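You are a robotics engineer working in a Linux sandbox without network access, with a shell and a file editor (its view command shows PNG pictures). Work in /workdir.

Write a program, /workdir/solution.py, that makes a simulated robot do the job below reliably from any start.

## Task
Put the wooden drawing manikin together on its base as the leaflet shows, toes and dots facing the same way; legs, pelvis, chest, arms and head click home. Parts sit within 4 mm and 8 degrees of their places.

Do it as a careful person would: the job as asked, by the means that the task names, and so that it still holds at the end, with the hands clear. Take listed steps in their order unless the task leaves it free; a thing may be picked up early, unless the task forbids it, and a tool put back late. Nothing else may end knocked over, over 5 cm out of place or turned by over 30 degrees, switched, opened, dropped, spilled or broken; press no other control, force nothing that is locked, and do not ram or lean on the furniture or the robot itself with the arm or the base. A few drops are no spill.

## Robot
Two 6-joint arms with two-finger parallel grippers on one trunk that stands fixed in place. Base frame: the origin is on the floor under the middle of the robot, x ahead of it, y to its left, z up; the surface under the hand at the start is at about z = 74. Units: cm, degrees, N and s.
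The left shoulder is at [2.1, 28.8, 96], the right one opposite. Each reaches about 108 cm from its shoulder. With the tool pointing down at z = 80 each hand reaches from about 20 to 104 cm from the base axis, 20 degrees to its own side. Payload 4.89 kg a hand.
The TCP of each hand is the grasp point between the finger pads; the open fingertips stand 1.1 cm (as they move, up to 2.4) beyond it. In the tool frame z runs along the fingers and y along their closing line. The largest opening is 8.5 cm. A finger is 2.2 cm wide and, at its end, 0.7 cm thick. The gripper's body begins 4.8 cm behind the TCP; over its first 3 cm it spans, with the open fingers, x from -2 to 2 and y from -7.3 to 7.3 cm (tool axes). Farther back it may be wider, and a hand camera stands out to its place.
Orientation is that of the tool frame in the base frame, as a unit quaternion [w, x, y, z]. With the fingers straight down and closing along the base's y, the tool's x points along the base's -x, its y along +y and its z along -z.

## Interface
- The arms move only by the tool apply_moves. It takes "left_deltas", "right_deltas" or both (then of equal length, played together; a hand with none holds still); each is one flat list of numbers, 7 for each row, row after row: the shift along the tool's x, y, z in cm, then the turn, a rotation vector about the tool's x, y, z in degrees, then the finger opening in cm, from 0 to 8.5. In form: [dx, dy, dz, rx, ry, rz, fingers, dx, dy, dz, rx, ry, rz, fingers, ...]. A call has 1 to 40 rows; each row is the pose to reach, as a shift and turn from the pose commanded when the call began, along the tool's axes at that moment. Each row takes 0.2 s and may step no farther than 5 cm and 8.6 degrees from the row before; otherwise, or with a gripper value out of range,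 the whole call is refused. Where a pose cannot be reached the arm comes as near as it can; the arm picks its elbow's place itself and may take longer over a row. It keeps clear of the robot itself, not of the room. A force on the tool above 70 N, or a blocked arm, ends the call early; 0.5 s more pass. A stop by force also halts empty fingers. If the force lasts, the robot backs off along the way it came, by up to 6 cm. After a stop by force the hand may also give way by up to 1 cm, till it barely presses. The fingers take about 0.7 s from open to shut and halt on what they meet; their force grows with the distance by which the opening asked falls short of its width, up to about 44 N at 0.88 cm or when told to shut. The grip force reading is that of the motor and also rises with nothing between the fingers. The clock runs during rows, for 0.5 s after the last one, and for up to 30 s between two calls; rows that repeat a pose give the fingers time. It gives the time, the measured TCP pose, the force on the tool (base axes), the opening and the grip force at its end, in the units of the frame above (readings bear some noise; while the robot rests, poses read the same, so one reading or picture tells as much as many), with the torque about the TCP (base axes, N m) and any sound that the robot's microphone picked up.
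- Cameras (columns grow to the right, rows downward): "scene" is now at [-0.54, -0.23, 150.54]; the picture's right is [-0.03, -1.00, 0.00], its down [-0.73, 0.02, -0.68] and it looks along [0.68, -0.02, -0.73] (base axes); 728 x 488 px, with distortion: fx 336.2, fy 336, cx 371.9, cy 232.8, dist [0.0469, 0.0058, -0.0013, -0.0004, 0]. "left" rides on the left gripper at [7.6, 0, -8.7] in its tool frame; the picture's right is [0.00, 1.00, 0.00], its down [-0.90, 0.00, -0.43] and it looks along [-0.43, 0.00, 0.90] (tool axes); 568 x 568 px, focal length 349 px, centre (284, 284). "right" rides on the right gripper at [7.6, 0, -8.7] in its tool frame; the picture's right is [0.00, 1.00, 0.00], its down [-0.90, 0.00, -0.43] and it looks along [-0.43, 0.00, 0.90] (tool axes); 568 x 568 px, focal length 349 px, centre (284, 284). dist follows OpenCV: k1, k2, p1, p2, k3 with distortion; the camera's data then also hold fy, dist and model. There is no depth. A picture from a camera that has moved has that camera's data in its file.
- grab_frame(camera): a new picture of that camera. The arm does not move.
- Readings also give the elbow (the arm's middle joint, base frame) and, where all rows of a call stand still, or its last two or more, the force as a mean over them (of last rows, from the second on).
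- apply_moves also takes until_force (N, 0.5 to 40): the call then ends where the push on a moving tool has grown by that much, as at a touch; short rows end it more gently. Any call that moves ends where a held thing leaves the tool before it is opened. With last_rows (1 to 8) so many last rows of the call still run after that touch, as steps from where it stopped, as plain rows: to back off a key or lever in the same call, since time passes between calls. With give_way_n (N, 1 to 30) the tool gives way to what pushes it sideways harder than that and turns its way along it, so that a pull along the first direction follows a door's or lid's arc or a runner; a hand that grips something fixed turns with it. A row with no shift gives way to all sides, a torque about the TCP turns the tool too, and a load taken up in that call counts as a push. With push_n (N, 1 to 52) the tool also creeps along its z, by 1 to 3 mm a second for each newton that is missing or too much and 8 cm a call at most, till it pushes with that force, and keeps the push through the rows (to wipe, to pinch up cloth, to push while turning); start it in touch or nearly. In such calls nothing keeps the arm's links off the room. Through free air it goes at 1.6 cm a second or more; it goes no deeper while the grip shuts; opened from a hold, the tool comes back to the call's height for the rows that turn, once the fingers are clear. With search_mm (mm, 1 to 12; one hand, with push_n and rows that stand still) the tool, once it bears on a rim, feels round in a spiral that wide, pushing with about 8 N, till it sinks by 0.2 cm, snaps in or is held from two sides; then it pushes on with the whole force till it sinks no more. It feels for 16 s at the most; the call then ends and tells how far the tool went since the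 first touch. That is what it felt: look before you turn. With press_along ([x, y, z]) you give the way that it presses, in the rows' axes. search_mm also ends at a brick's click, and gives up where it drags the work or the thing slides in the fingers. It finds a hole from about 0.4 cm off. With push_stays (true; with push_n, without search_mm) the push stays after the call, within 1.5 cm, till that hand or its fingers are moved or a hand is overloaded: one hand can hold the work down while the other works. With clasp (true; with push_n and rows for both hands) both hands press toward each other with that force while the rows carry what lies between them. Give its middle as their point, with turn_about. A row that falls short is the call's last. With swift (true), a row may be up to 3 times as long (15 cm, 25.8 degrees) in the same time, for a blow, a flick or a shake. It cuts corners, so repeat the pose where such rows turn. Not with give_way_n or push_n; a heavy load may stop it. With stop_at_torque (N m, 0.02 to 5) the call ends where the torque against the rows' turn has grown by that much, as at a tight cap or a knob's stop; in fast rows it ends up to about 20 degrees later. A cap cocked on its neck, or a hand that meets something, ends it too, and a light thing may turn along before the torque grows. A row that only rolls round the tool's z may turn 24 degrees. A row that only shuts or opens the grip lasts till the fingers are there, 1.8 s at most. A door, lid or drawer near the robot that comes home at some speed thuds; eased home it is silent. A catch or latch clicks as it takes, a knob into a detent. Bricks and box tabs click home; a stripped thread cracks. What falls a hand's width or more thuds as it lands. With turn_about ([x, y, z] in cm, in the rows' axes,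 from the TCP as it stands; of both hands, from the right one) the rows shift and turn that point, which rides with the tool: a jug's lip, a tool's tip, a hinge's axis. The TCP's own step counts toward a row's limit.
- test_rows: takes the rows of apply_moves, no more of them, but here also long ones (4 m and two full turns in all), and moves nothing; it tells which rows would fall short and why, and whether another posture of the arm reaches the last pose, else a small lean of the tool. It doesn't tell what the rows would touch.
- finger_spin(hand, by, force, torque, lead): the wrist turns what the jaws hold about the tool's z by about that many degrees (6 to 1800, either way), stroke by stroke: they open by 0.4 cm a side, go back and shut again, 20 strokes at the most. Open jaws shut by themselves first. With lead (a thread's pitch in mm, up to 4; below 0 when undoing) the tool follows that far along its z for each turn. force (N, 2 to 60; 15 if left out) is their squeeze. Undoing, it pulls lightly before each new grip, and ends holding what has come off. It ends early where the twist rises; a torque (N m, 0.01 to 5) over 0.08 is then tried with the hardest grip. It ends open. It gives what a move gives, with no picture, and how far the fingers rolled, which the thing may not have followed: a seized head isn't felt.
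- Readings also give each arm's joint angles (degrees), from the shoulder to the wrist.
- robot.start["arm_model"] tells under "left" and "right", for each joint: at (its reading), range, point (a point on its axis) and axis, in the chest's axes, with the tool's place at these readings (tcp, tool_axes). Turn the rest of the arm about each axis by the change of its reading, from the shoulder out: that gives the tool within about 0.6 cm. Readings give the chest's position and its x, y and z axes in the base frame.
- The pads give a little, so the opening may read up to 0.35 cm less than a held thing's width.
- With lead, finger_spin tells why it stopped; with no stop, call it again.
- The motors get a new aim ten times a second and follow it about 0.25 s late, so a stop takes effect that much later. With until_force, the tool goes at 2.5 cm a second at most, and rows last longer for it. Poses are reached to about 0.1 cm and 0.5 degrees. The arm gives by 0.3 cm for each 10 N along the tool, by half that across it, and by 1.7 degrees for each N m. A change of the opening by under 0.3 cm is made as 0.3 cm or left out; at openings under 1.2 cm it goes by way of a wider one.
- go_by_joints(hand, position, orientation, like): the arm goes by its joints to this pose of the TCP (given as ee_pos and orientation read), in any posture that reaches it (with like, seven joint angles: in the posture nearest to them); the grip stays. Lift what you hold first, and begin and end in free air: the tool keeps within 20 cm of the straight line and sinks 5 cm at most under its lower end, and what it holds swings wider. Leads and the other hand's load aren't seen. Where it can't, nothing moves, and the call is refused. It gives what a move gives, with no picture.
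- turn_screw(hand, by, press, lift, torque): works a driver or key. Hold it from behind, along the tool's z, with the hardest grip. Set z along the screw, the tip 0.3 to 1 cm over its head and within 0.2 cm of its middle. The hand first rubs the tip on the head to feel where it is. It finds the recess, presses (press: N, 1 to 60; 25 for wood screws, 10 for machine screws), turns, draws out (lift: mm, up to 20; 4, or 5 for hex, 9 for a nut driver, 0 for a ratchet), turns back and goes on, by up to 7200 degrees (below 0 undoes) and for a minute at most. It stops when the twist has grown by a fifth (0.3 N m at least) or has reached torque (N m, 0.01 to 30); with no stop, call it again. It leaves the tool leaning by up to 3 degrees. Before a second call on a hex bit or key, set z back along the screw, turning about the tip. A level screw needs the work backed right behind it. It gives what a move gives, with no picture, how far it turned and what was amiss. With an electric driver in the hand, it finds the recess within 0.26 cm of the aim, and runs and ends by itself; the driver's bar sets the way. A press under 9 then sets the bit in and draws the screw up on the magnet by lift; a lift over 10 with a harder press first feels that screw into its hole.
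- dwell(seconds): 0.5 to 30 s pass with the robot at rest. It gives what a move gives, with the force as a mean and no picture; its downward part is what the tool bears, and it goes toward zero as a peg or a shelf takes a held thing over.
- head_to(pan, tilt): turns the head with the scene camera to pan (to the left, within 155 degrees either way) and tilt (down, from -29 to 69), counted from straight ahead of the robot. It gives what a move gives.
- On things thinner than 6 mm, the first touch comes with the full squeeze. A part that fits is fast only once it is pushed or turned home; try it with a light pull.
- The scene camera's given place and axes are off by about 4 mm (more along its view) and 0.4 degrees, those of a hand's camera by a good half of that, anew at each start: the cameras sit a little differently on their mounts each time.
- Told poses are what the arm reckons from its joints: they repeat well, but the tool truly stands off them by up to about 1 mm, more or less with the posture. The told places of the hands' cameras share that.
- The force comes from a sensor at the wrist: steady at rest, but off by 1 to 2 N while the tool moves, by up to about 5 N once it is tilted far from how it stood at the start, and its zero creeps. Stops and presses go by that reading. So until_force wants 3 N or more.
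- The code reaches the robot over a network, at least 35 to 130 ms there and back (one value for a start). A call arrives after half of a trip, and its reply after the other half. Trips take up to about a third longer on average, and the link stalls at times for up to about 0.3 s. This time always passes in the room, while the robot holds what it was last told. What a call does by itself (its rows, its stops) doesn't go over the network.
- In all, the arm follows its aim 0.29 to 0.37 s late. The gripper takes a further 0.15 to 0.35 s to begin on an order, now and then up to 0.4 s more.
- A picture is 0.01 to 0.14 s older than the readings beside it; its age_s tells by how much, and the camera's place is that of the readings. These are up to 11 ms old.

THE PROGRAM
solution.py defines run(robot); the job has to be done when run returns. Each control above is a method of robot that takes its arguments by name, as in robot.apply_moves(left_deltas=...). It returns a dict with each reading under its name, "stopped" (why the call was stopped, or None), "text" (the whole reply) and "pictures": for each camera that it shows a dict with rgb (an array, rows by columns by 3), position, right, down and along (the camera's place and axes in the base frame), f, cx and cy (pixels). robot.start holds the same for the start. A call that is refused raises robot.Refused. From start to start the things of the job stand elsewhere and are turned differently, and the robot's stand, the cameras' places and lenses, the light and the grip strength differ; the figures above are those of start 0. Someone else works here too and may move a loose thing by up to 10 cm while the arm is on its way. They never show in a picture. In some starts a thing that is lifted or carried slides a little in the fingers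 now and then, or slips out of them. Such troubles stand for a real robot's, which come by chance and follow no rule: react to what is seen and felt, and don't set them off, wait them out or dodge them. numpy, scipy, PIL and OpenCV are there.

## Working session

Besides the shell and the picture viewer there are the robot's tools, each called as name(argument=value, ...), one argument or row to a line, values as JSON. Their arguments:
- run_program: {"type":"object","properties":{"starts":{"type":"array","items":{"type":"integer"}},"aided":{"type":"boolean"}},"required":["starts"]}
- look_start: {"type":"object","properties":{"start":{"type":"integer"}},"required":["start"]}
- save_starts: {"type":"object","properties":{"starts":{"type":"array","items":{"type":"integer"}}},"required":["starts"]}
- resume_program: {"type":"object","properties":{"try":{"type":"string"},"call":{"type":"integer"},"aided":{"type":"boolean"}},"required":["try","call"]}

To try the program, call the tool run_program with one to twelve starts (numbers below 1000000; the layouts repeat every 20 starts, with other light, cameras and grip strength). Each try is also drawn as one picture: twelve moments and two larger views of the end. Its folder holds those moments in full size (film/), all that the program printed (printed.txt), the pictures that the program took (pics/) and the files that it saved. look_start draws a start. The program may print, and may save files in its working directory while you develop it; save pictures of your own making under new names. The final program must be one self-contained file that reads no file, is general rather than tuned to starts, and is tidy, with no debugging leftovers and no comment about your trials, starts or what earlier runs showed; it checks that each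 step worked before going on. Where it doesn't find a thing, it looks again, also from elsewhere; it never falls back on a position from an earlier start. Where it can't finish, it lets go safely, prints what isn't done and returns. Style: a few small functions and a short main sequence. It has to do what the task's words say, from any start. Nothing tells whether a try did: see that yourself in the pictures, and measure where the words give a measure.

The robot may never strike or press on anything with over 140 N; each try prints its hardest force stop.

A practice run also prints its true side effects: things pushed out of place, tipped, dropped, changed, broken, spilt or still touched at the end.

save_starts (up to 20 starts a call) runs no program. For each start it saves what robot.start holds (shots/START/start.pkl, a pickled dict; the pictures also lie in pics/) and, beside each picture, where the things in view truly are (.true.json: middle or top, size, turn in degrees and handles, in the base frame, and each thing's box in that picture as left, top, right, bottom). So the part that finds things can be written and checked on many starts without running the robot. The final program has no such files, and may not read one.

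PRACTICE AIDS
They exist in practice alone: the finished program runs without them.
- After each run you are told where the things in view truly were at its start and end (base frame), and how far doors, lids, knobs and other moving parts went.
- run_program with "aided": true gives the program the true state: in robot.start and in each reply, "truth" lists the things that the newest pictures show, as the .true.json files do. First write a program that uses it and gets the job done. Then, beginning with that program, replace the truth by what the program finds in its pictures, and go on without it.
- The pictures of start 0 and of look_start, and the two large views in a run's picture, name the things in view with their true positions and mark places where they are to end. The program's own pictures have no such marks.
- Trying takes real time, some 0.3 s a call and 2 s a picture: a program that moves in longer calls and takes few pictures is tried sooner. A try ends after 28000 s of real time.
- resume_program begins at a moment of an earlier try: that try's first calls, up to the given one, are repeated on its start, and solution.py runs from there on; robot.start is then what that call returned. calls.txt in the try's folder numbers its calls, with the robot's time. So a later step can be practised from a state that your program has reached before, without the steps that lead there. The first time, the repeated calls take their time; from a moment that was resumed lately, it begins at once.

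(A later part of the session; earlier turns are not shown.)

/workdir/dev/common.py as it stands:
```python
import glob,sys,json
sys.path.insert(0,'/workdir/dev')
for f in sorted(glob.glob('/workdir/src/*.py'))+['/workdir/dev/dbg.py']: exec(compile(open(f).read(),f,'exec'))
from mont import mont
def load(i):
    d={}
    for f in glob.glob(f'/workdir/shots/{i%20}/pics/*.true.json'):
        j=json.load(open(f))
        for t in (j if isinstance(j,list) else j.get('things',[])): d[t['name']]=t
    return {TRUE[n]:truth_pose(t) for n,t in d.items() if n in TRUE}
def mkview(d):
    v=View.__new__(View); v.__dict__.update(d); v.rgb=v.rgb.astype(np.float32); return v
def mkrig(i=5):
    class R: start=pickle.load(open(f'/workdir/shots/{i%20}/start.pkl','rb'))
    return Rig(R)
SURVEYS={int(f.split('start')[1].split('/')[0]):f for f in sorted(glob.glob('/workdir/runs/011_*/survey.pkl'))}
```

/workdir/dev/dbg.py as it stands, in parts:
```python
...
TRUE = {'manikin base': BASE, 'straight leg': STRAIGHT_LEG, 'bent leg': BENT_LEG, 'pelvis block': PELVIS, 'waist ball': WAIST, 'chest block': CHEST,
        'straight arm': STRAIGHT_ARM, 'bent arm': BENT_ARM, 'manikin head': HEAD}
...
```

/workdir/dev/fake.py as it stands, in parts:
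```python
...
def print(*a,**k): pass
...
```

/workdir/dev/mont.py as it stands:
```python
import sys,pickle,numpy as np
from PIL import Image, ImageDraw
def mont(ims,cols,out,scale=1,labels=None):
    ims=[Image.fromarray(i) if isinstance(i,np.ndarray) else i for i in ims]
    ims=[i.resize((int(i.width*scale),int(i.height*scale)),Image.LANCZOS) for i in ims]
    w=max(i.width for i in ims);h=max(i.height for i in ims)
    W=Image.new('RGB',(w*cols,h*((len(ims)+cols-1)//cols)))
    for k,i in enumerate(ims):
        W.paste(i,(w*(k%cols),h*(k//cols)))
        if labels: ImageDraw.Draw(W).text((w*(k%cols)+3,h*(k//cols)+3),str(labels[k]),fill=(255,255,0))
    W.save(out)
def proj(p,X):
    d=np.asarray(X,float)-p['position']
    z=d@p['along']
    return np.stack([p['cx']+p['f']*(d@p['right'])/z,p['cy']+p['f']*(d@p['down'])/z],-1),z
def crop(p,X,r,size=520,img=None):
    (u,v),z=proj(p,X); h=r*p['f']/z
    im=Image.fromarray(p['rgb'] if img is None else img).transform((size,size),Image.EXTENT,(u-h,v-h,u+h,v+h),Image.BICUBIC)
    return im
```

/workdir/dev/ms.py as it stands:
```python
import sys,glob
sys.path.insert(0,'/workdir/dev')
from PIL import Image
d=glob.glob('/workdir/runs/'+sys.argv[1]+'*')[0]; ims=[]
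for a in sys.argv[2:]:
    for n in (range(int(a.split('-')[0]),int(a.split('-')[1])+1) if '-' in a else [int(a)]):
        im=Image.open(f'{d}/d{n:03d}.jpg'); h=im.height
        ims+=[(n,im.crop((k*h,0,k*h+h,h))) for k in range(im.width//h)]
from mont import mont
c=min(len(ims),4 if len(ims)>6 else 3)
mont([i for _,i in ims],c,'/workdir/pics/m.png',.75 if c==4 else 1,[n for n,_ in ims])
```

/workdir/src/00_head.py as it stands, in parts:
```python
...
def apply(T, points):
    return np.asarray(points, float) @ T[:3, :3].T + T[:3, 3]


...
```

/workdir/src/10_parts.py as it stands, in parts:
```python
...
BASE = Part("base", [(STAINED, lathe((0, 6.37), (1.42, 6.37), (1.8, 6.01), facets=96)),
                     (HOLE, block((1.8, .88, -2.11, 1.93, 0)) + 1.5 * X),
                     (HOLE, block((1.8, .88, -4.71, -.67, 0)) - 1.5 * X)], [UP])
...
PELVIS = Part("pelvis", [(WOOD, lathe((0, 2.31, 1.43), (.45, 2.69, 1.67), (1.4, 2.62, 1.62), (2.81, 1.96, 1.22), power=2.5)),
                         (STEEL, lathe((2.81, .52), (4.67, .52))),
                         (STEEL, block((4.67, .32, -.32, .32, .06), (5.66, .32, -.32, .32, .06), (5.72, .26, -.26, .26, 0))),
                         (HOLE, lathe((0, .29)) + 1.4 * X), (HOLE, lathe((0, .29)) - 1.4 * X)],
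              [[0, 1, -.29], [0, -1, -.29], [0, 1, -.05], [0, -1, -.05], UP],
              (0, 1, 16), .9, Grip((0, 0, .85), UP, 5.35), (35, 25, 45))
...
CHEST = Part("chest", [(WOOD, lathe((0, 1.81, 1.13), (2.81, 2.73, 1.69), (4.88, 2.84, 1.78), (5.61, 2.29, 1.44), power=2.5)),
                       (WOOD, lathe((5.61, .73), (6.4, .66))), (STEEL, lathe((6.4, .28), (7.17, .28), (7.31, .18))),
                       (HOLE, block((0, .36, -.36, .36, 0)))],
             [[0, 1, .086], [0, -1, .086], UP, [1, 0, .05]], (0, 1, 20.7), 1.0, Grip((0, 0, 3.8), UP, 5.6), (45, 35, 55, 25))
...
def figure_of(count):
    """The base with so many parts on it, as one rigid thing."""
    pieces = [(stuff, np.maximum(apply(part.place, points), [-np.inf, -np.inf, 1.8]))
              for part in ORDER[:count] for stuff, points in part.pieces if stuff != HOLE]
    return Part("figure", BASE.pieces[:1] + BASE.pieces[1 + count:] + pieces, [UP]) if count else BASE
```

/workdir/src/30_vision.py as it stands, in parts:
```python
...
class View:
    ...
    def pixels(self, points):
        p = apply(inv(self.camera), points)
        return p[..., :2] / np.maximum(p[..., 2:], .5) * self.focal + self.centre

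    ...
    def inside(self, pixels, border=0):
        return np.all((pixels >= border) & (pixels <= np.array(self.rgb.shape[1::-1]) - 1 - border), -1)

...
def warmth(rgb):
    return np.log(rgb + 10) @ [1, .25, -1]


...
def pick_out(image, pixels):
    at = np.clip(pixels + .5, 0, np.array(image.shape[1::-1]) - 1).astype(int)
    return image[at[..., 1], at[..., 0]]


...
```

```bash
cd /workdir && grep -v "examine\|before grip\|gripped" runs/014_start0/printed.txt | sed -e 's/stop stopped in row/r/' -e 's/ {}//' -e 's/ d=\[[^]]*\]//' -e 's/ t [0-9.]* / /' | sed -n '6,175p' | cut -c1-135
```

```text
4 calibrate base m=0.92 [0.15 0.11 -0.14 | -0.1 -0.2 0.1]
===== straight leg robot time 128.2 cpu 60
7 held straight leg m=0.79 1.00 [0.00 -0.03 0.12 | -0.2 0.6 -0.3]
8 held straight leg m=0.64 0.93 [0.11 0.04 -0.02 | 0.1 -5.5 0.6]
   off [2.67 0.18 1.01 | 0.4 -5.4 -0.7]
9 held straight leg m=0.62 0.90 [-0.09 -0.10 0.12 | -0.7 0.7 0.0]
   off [-0.03 0.01 -0.10 | 0.4 0.8 0.4]
lined [73.15  3.08 88.55] F [1.1, 1.1, 1.7] T [-0.03, 0.32, -0.17] w 2.07 g 43.5 stop 
touch h=0.04 [73.14  3.09 87.71] F [0.7, 0.3, 3.0] T [0.08, 0.22, -0.09] w 2.07 g 43.4 r 12 
press 8 h=0.06 [73.25  3.1  87.73] F [1.0, 0.0, 3.3] T [0.09, 0.22, -0.06] w 2.07 g 43.7 r 10 
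press 10 h=0.06 [73.26  3.15 87.71] F [0.5, 0.2, 3.5] T [0.05, 0.25, -0.11] w 2.07 g 43.6 r 10 
press 12 h=-0.01 [73.23  3.1  87.65] F [0.2, 0.0, 3.5] T [-0.01, 0.11, -0.19] w 2.07 g 44.1 r 12  {'heard': 'snap'}
10 left straight leg m=0.65 0.89 
   sits [0.02 -0.08 -0.02 | -0.2 0.2 -0.3] [73.06 1.99 74.09 | 0.1 -0.1 -18.0]
===== bent leg robot time 212.8 cpu 78
13 held bent leg m=0.93 0.42 [0.05 0.06 0.07 | 1.4 -1.2 0.3]
14 held bent leg m=0.90 0.00 [-0.01 0.02 0.00 | -1.3 0.7 -0.3]
15 held bent leg m=0.95 0.95 [0.01 -0.03 0.12 | -0.7 -0.0 0.1]
took [ 77.11 -19.57  87.81] F [-0.2, -0.8, -1.6] T [0.23, 0.14, 0.03] w 1.68 g 44.0 stop 
16 held bent leg m=0.99 0.94 [-0.06 0.03 -0.02 | 0.3 0.7 0.2]
17 held bent leg m=0.60 0.62 [-0.21 0.09 -0.25 | 3.0 -1.2 2.1]
   off [-1.44 -0.15 1.20 | -0.1 -1.1 -3.0]
18 held bent leg m=0.66 0.56 [-0.04 -0.05 0.05 | -1.3 0.3 -0.8]
   off [0.04 -0.03 0.01 | 0.0 0.2 1.7]
19 held bent leg m=0.69 0.60 [-0.03 -0.01 -0.05 | -0.2 0.2 -0.2]
   off [-0.09 0.00 0.01 | -0.0 0.4 0.5]
lined [69.45  1.14 82.55] F [-0.2, 0.2, 2.3] T [0.11, 0.32, -0.1] w 1.68 g 43.9 stop 
touch h=0.52 [69.38  1.11 82.15] F [0.8, 0.2, 2.1] T [0.08, 0.38, -0.11] w 1.68 g 44.1 r 8 (
press 8 h=0.12 [69.58  1.08 81.74] F [-1.6, 0.4, 8.6] T [-0.08, 0.28, -0.2] w 1.68 g 43.4 stop 
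press 10 h=0.03 [69.6   1.08 81.64] F [-0.8, -0.3, 3.0] T [0.09, 0.21, 0.01] w 1.68 g 44.1 r 10  {'heard': 'snap'}
20 left bent leg m=0.65 0.56 
   sits [0.04 -0.09 0.01 | -0.0 0.4 3.7] [73.20 1.97 74.07 | 0.0 -0.1 -19.9]
===== stage robot time 329.1 cpu 92
23 held chest m=0.88 0.70 [-0.10 0.01 0.14 | -0.5 -0.2 0.5]
26 held straight arm m=0.99 0.50 [-0.01 0.07 0.06 | -0.8 -0.2 -0.0]
===== pelvis robot time 416.8 cpu 105
29 held pelvis m=0.83 0.84 [0.00 0.10 -0.02 | 1.9 0.0 1.4]
TROUBLE the pelvis is no longer in the fingers
30 survey chest m=0.00 0.00 0.00 0.00 0.00 0.00 0.00 
===== survey robot time 493.3 cpu 135
===== stage robot time 493.3 cpu 135
33 held pelvis m=0.80 0.00 [0.01 -0.04 0.06 | -1.2 -0.1 -0.6]
===== pelvis robot time 547.9 cpu 142
37 held pelvis m=0.78 0.44 [0.02 -0.00 0.06 | -0.2 -0.0 -0.2]
40 held pelvis m=0.81 1.00 [-0.03 0.02 0.18 | -1.7 0.3 -0.8]
41 held pelvis m=0.55 0.80 [0.00 -0.01 0.00 | 1.4 -0.2 0.6]
   off [-0.04 -0.05 1.07 | 0.3 0.0 -1.2]
42 held pelvis m=0.60 0.82 [-0.02 -0.01 -0.02 | -0.7 -0.1 0.0]
   off [-0.03 -0.05 0.00 | 0.3 0.3 0.6]
lined [73.09  1.89 92.44] F [1.2, -1.5, -0.6] T [0.16, 0.13, 0.22] w 5.34 g 43.0 stop 
touch h=0.17 [73.1   1.91 91.41] F [1.4, -1.3, 1.1] T [0.11, 0.17, 0.24] w 5.34 g 42.8 r 14 
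press 8 h=0.15 [73.16  1.99 91.39] F [1.8, -1.6, 1.6] T [0.17, 0.2, 0.32] w 5.34 g 43.3 r 8 (
press 10 h=0.15 [73.15  2.   91.39] F [1.3, -2.0, 1.7] T [0.18, 0.18, 0.24] w 5.34 g 43.4 r 9 (
press 12 h=0.14 [73.17  2.01 91.38] F [1.3, -1.9, 4.2] T [0.2, 0.19, 0.25] w 5.34 g 42.6 r 10 
press 14 h=0.02 [73.16  2.05 91.25] F [1.1, -1.5, 1.0] T [0.1, 0.17, 0.21] w 5.34 g 43.1 r 14 
press 16 h=0.02 [73.24  2.05 91.25] F [-0.1, -2.2, 1.0] T [0.18, 0.18, 0.21] w 5.34 g 43.2 r 11 
press 18 h=0.02 [73.26  2.05 91.25] F [0.5, -1.9, 0.2] T [0.18, 0.09, 0.14] w 5.34 g 43.2 r 13 
press 20 h=0.05 [73.28  2.13 91.29] F [0.8, -1.9, 0.5] T [0.17, 0.15, 0.18] w 5.34 g 43.1 r 14 
press 24 h=0.02 [73.35  2.23 91.26] F [0.8, -1.8, 1.4] T [0.14, 0.08, 0.17] w 5.34 g 42.4 r 19 
43 left pelvis m=0.66 0.88 
   sits [0.03 0.03 0.03 | -0.3 -0.5 -0.8] [73.36 2.04 73.98 | -0.1 -0.0 -16.9]
===== waist ball robot time 694.4 cpu 167
46 held waist ball m=0.92 0.68 [0.08 0.13 0.08 | -0.4 -0.9 0.2]
47 held waist ball m=0.93 0.81 [-0.05 -0.07 -0.09 | 0.3 -0.5 0.3]
   off [0.03 0.05 0.96 | 0.1 0.5 -0.2]
48 held waist ball m=0.96 0.81 [0.00 0.01 -0.04 | 0.2 0.2 0.4]
   off [-0.01 -0.02 0.05 | -0.1 0.4 -0.6]
lined [73.04  3.66 98.81] F [-0.8, -2.0, 0.1] T [0.25, -0.07, 0.17] w 2.96 g 43.4 stop 
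touch h=0.03 [73.02  3.67 95.6 ] F [-1.4, -2.4, 0.3] T [0.27, -0.18, 0.22] w 2.96 g 44.0 r 14 
press 6 h=0.03 [73.03  3.67 95.6 ] F [-1.6, -1.8, 0.5] T [0.21, -0.14, 0.19] w 2.96 g 43.8 r 6 (
49 left waist ball m=0.91 0.80 
   sits [-0.01 0.04 0.00 | 1.5 0.4 0.4] [73.31 1.97 74.06 | -0.3 -0.1 -17.2]
===== chest robot time 755.8 cpu 171
52 held chest m=0.93 0.00 [-0.01 0.00 0.04 | -0.5 0.0 -0.4]
53 held chest m=0.80 0.87 [0.00 -0.05 -0.00 | 0.3 0.0 0.3]
   off [0.01 -0.00 0.83 | -0.2 -0.0 -0.6]
54 held chest m=0.83 0.86 [0.04 0.01 -0.01 | -0.0 -0.2 0.0]
   off [0.00 0.01 -0.06 | 0.1 0.1 0.0]
lined [ 73.38   2.5  100.46] F [0.2, -1.4, -0.1] T [0.09, 0.11, 0.07] w 5.62 g 43.9 stop 
touch h=0.14 [73.42  2.55 99.35] F [0.7, -1.2, 0.8] T [0.17, 0.12, 0.08] w 5.62 g 44.0 r 16 
press 8 h=0.14 [73.41  2.58 99.35] F [0.8, -1.3, 1.0] T [0.18, 0.13, 0.09] w 5.62 g 43.6 r 9 (
press 10 h=0.15 [73.42  2.61 99.36] F [0.7, -1.0, 1.6] T [0.11, 0.17, 0.1] w 5.62 g 43.4 r 10 
press 12 h=0.16 [73.42  2.64 99.36] F [0.6, -1.2, 1.2] T [0.13, 0.16, 0.06] w 5.62 g 43.6 r 12 
press 14 h=0.16 [73.43  2.63 99.36] F [0.5, -0.9, 2.8] T [0.14, 0.13, 0.07] w 5.62 g 43.6 r 14 
press 16 h=0.16 [73.45  2.67 99.36] F [0.7, -0.6, 2.5] T [0.37, 0.11, 0.1] w 5.58 g 43.6 r 16 
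press 18 h=0.02 [73.48  2.76 99.22] F [0.9, -0.7, 2.8] T [0.21, 0.11, 0.08] w 5.58 g 44.1 r 19  {'heard': 'snap'}
55 left chest m=0.90 0.86 
   sits [0.01 0.00 0.05 | 0.1 0.2 0.3] [73.35 2.05 74.03 | -0.1 -0.1 -16.7]
===== bent arm robot time 835.0 cpu 176
58 held bent arm m=0.85 0.00 [-0.07 -0.08 0.07 | 0.2 0.4 0.4]
59 held bent arm m=0.88 0.82 [0.28 0.08 -0.06 | 0.4 -1.8 -0.3]
   off [1.27 -0.02 0.89 | -0.5 -0.2 -1.7]
60 held bent arm m=0.93 0.88 [-0.03 -0.01 0.01 | -0.4 0.3 0.0]
   off [0.03 -0.01 -0.06 | 0.3 0.0 0.1]
lined [ 78.21  -0.1  101.13] F [1.5, -1.3, -1.1] T [0.15, 0.04, 0.28] w 1.6 g 43.7 stop 
touch h=0.07 [78.2  -0.14 99.51] F [2.2, -1.0, -0.9] T [0.2, 0.06, 0.36] w 1.6 g 43.8 r 21 
press 8 h=0.05 [78.21 -0.14 99.49] F [2.3, -1.2, 1.0] T [0.25, 0.1, 0.36] w 1.6 g 43.6 r 8 (
press 10 h=0.06 [78.22 -0.15 99.49] F [2.4, -1.6, 2.3] T [0.19, 0.13, 0.41] w 1.56 g 43.5 r 9 (
press 12 h=0.02 [78.26 -0.19 99.46] F [2.0, -0.4, 2.6] T [0.27, 0.17, 0.3] w 1.56 g 43.4 r 10 
press 14 h=0.01 [78.24 -0.21 99.44] F [2.9, -1.2, 2.8] T [0.38, 0.16, 0.35] w 1.56 g 43.5 r 11 
press 16 h=0.01 [78.22 -0.26 99.43] F [3.4, -0.6, 2.6] T [0.31, 0.15, 0.38] w 1.56 g 44.0 r 11 
press 18 h=-0.01 [78.23 -0.23 99.41] F [3.4, -1.9, 3.6] T [0.24, 0.15, 0.32] w 1.56 g 43.4 r 12 
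press 20 h=-0.02 [78.17 -0.26 99.4 ] F [4.4, -0.6, 4.4] T [0.28, 0.13, 0.27] w 1.56 g 43.3 r 14 
press 24 h=-0.02 [78.16 -0.38 99.4 ] F [3.2, -1.6, 4.3] T [0.33, 0.14, 0.36] w 1.56 g 43.5 r 17 
61 left bent arm m=0.28 0.88 
   sits [0.79 0.23 -0.05 | -5.4 4.4 2.1] [73.20 2.04 74.04 | -0.1 -0.1 -17.7]
===== straight arm robot time 920.0 cpu 181
64 held straight arm m=0.97 0.63 [0.02 0.12 -0.03 | 3.5 -0.5 -2.4]
65 held straight arm m=0.86 0.66 [-0.03 0.16 0.06 | 4.4 -0.7 2.1]
   off [-1.52 -0.15 0.93 | -0.1 0.2 -5.3]
66 held straight arm m=0.87 0.77 [0.02 0.16 -0.01 | 3.8 -0.6 2.1]
   off [-0.00 -0.20 0.01 | -0.2 0.3 -4.6]
67 held straight arm m=0.83 0.78 [-0.03 0.13 0.03 | 2.2 -0.1 1.1]
   off [-0.10 -0.07 -0.00 | -0.2 -0.2 -2.4]
68 held straight arm m=0.80 0.77 [0.03 0.00 0.01 | 0.7 -0.0 0.3]
   off [-0.06 0.02 0.00 | -0.2 -0.2 -1.0]
lined [68.68  2.36 96.65] F [0.9, -0.8, -1.1] T [0.16, 0.14, 0.13] w 1.29 g 43.6 stop 
touch h=1.43 [68.69  2.4  96.33] F [1.6, -1.7, 0.5] T [0.22, 0.14, 0.2] w 1.29 g 44.3 r 6 (
press 8 h=1.40 [68.75  2.38 96.27] F [1.2, -0.8, 0.9] T [0.3, 0.1, 0.19] w 1.29 g 43.3 r 10 
press 10 h=1.36 [68.74  2.43 96.23] F [1.2, -1.2, 2.1] T [0.28, 0.08, 0.18] w 1.29 g 44.1 r 10 
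press 12 h=1.35 [68.72  2.48 96.22] F [1.1, -0.7, 1.3] T [0.34, 0.09, 0.21] w 1.29 g 43.9 r 11 
press 14 h=1.15 [68.69  2.6  96.02] F [0.9, -1.7, 1.9] T [0.35, 0.07, 0.19] w 1.21 g 44.1 r 16 
TROUBLE the straight arm is no longer in the fingers
69 survey straight arm m=0.00 0.00 0.00 
===== survey robot time 1029.6 cpu 194
===== straight arm robot time 1029.6 cpu 194
73 held straight arm m=0.99 1.00 [0.05 0.02 0.00 | -0.5 -0.1 -0.8]
76 held straight arm m=0.94 0.69 [0.04 -0.02 0.07 | -0.9 -0.4 0.2]
77 held straight arm m=0.89 0.72 [-0.02 -0.01 -0.04 | -0.0 -0.1 0.3]
   off [-1.32 -0.09 0.94 | 0.3 0.4 1.4]
78 held straight arm m=0.88 0.76 [-0.02 0.02 -0.01 | 0.2 0.3 0.3]
   off [0.08 -0.02 0.01 | -0.4 -0.1 -0.3]
lined [68.25  2.38 96.85] F [1.3, -1.2, 0.0] T [0.11, 0.22, 0.18] w 1.33 g 43.8 stop 
touch h=0.07 [68.24  2.39 95.15] F [1.0, -2.3, 0.9] T [0.15, 0.19, 0.16] w 1.33 g 43.5 r 21 
press 8 h=-0.07 [68.25  2.53 94.99] F [1.7, -1.9, 2.8] T [0.17, 0.13, 0.21] w 1.33 g 43.7 r 12 
press 10 h=-0.14 [68.27  2.75 94.91] F [1.1, -1.6, 2.9] T [0.19, 0.08, 0.18] w 1.33 g 43.8 r 13 
press 12 h=-0.18 [68.25  2.9  94.85] F [0.1, -1.1, 2.9] T [0.2, -0.03, 0.06] w 1.33 g 43.7 r 15 
press 14 h=-0.25 [68.3   2.98 94.77] F [0.1, -1.7, 3.3] T [0.09, 0.18, 0.16] w 1.33 g 43.3 r 13 
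press 16 h=-0.41 [68.33  3.17 94.59] F [0.1, -2.8, 2.1] T [0.22, 0.07, 0.2] w 1.25 g 43.7 r 19 
press 18 h=-0.50 [68.38  3.39 94.47] F [0.1, -2.0, 4.0] T [0.2, 0.07, 0.24] w 1.25 g 43.7 r 19 
press 20 h=-0.58 [68.42  3.44 94.39] F [-0.4, -2.2, 4.9] T [0.18, 0.08, 0.29] w 1.25 g 43.4 r 20 
TROUBLE the straight arm is no longer in the fingers
TROUBLE the base was not seen
```

View /workdir/runs/014_start0/film.png

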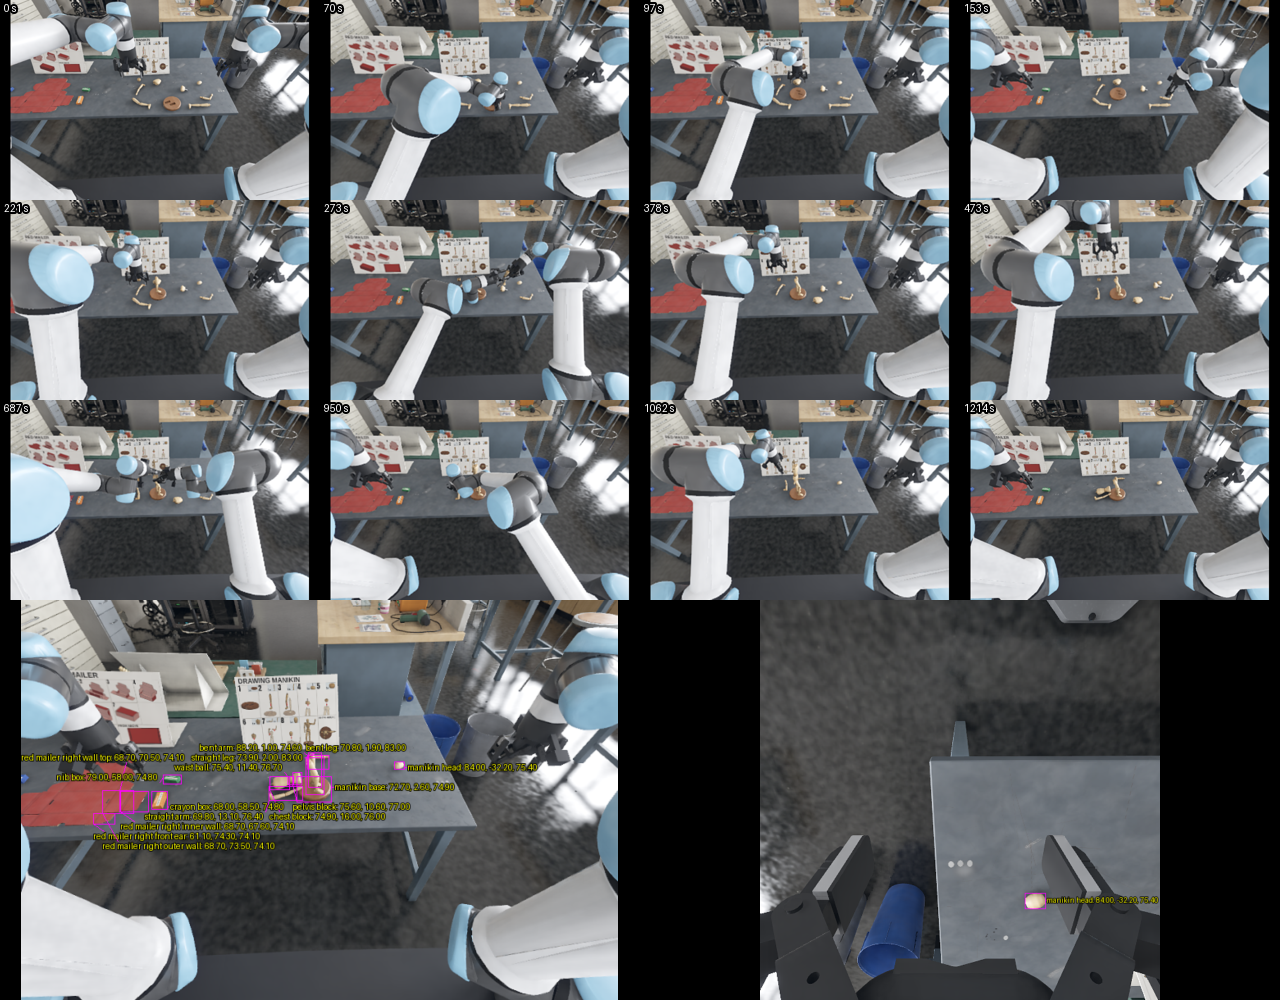

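```bash
cd /workdir && python3 dev/ms.py 014_start0 43 60 61 68 78; ls runs/014_start0 | grep -v "^d0" | tr '\n' ' '
```

```text
calls.txt ck_bent_arm.pkl ck_bent_leg.pkl ck_chest.pkl ck_pelvis.pkl ck_stage.pkl ck_straight_arm.pkl ck_straight_leg.pkl ck_survey.pkl ck_waist_ball.pkl film film.png pics printed.txt solution.py 
```

View /workdir/pics/m.png

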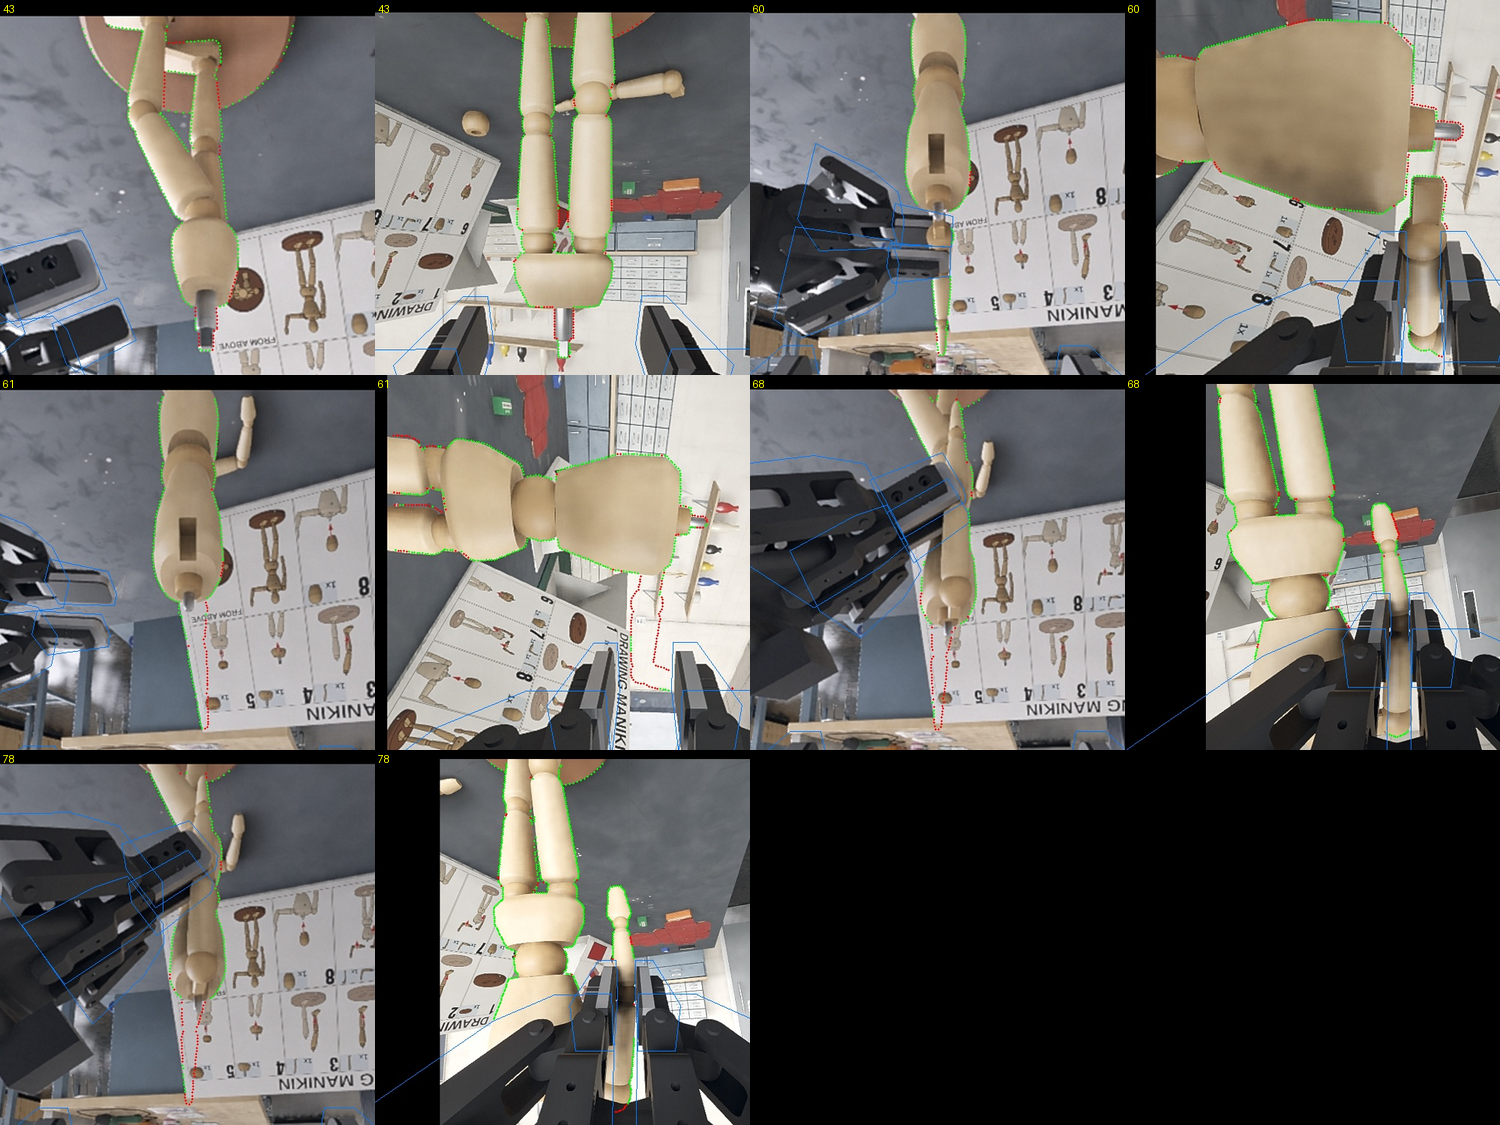

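```bash
cd /workdir && python3 dev/ms.py 014_start0 47 49 53 74
```

```text
(no output)
```

View /workdir/pics/m.png

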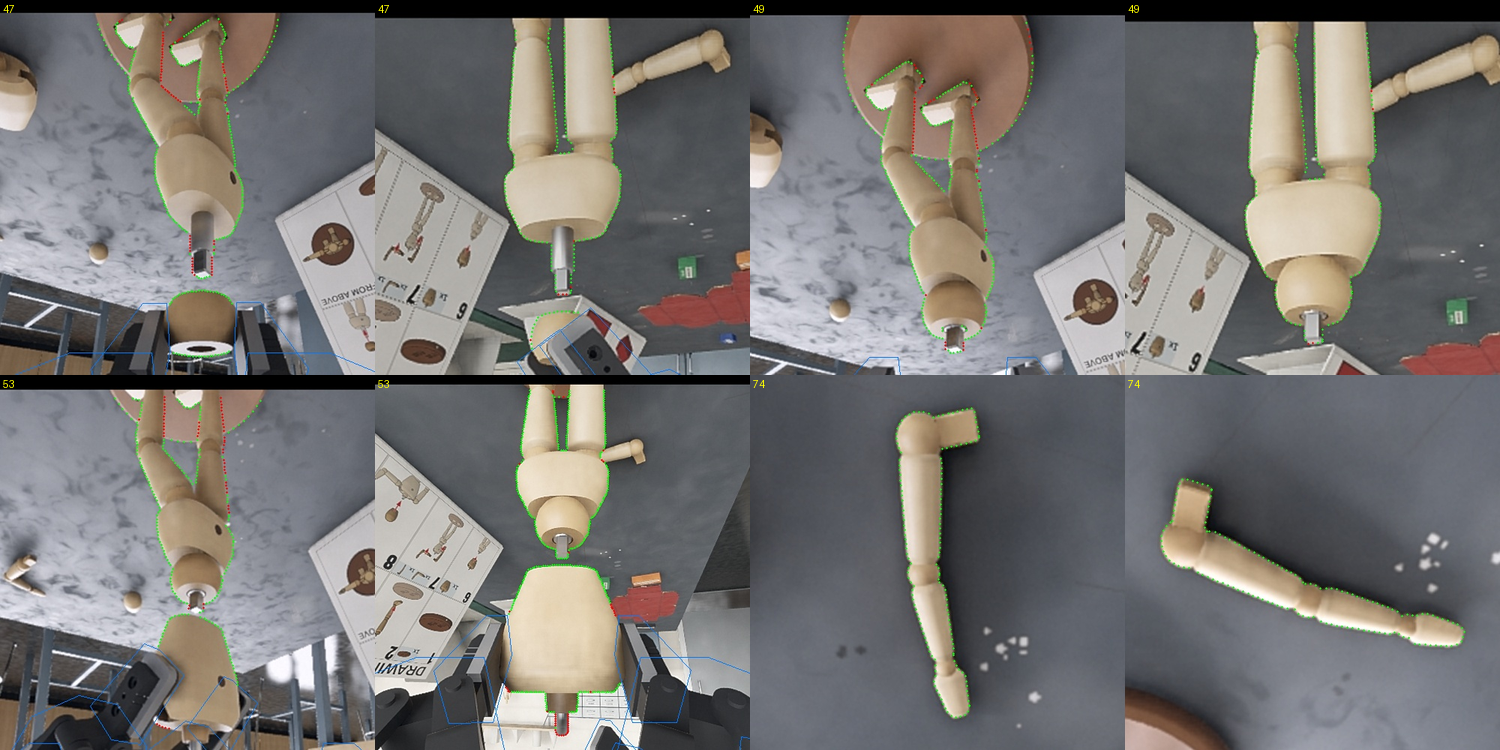

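```bash
cd /workdir && cat >> dev/common.py <<'E'
from PIL import Image
PARTS={p.name:p for p in TRUE.values()}
def rec(r,n):
    d=pickle.load(open(glob.glob(f'/workdir/runs/{r}/d{int(n):03d}.pkl')[0],'rb'))
    P=dict(PARTS,figure=figure_of(d['done'][0]) if d.get('done') else BASE)
    return [mkview(v) for v in d['views']],[(P[n],g,at) for n,g,at in d['bodies']]
def show(ims,c=3,s=1,labels=None): mont([Image.fromarray(np.asarray(i).astype(np.uint8)) for i in ims],c,'/workdir/pics/m.png',s,labels)
E
cat > /tmp/a.py <<'E'
exec(open('/workdir/dev/common.py').read())
for n,p,z in ((47,PELVIS,1.6),(49,PELVIS,1.6),(53,PELVIS,1.6),(55,PELVIS,1.6),(55,CHEST,3.6),(53,CHEST,3.6)):
    V,B=rec('014_start0',n); v=V[0]; at=B[0][2] if B[0][0] is p else B[1][2]@p.place
    g=np.array([[0,y,zz] for y in np.arange(1.1,1.95,.01) for zz in np.arange(z-.6,z+.6,.01)]); c=pick_out(v.rgb,v.pixels(apply(at,g))); 
    m=(c.sum(1)<.6*np.median(c.sum(1)))&(warmth(c)>.2); print(n,p.name,g[m].mean(0),np.ptp(g[m],axis=0),c[m].mean(0),np.median(c,0))
V,B=rec('014_start25',18); ims=[]
for v in V:
    u=v.pixels([70.9,21.2,76])
    if v.inside(u,20): ims.append(cv2.resize(cv2.getRectSubPix(v.rgb,(200,200),tuple(map(float,u))),(450,450)))
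show(ims[:3])
E
python3 /tmp/a.py; grep -n "apply" runs/014_start25/calls.txt | awk '$2>315 && $2<345'
```

```text
47 pelvis [0.    1.671 1.243] [0.   0.27 0.56] [62.214 49.452 40.605] [151. 132. 105.]
49 pelvis [0.    1.68  1.238] [0.   0.29 0.53] [72.4   57.322 46.182] [164. 143. 115.]
53 pelvis [0.    1.661 1.238] [0.   0.39 0.57] [62.965 48.25  38.333] [158. 137. 109.]
55 pelvis [0.    1.661 1.255] [0.   0.38 0.59] [62.241 47.788 37.321] [158. 137. 109.]
55 chest [0.    1.723 3.448] [0.   0.48 0.64] [68.355 52.013 42.23 ] [159. 137. 109.]
53 chest [0.    1.692 3.456] [0.   0.41 0.61] [71.317 54.842 45.257] [163. 141. 113.]
123:123 316.5 s apply_moves
124:124 318.6 s apply_moves
125:125 321.2 s apply_moves
127:127 323.7 s apply_moves
128:128 328.1 s apply_moves
129:129 330.4 s apply_moves
131:131 332.9 s apply_moves
133:133 334.6 s apply_moves
135:135 337.2 s apply_moves
137:137 339.9 s apply_moves
138:138 342.6 s apply_moves
139:139 344.8 s apply_moves
```

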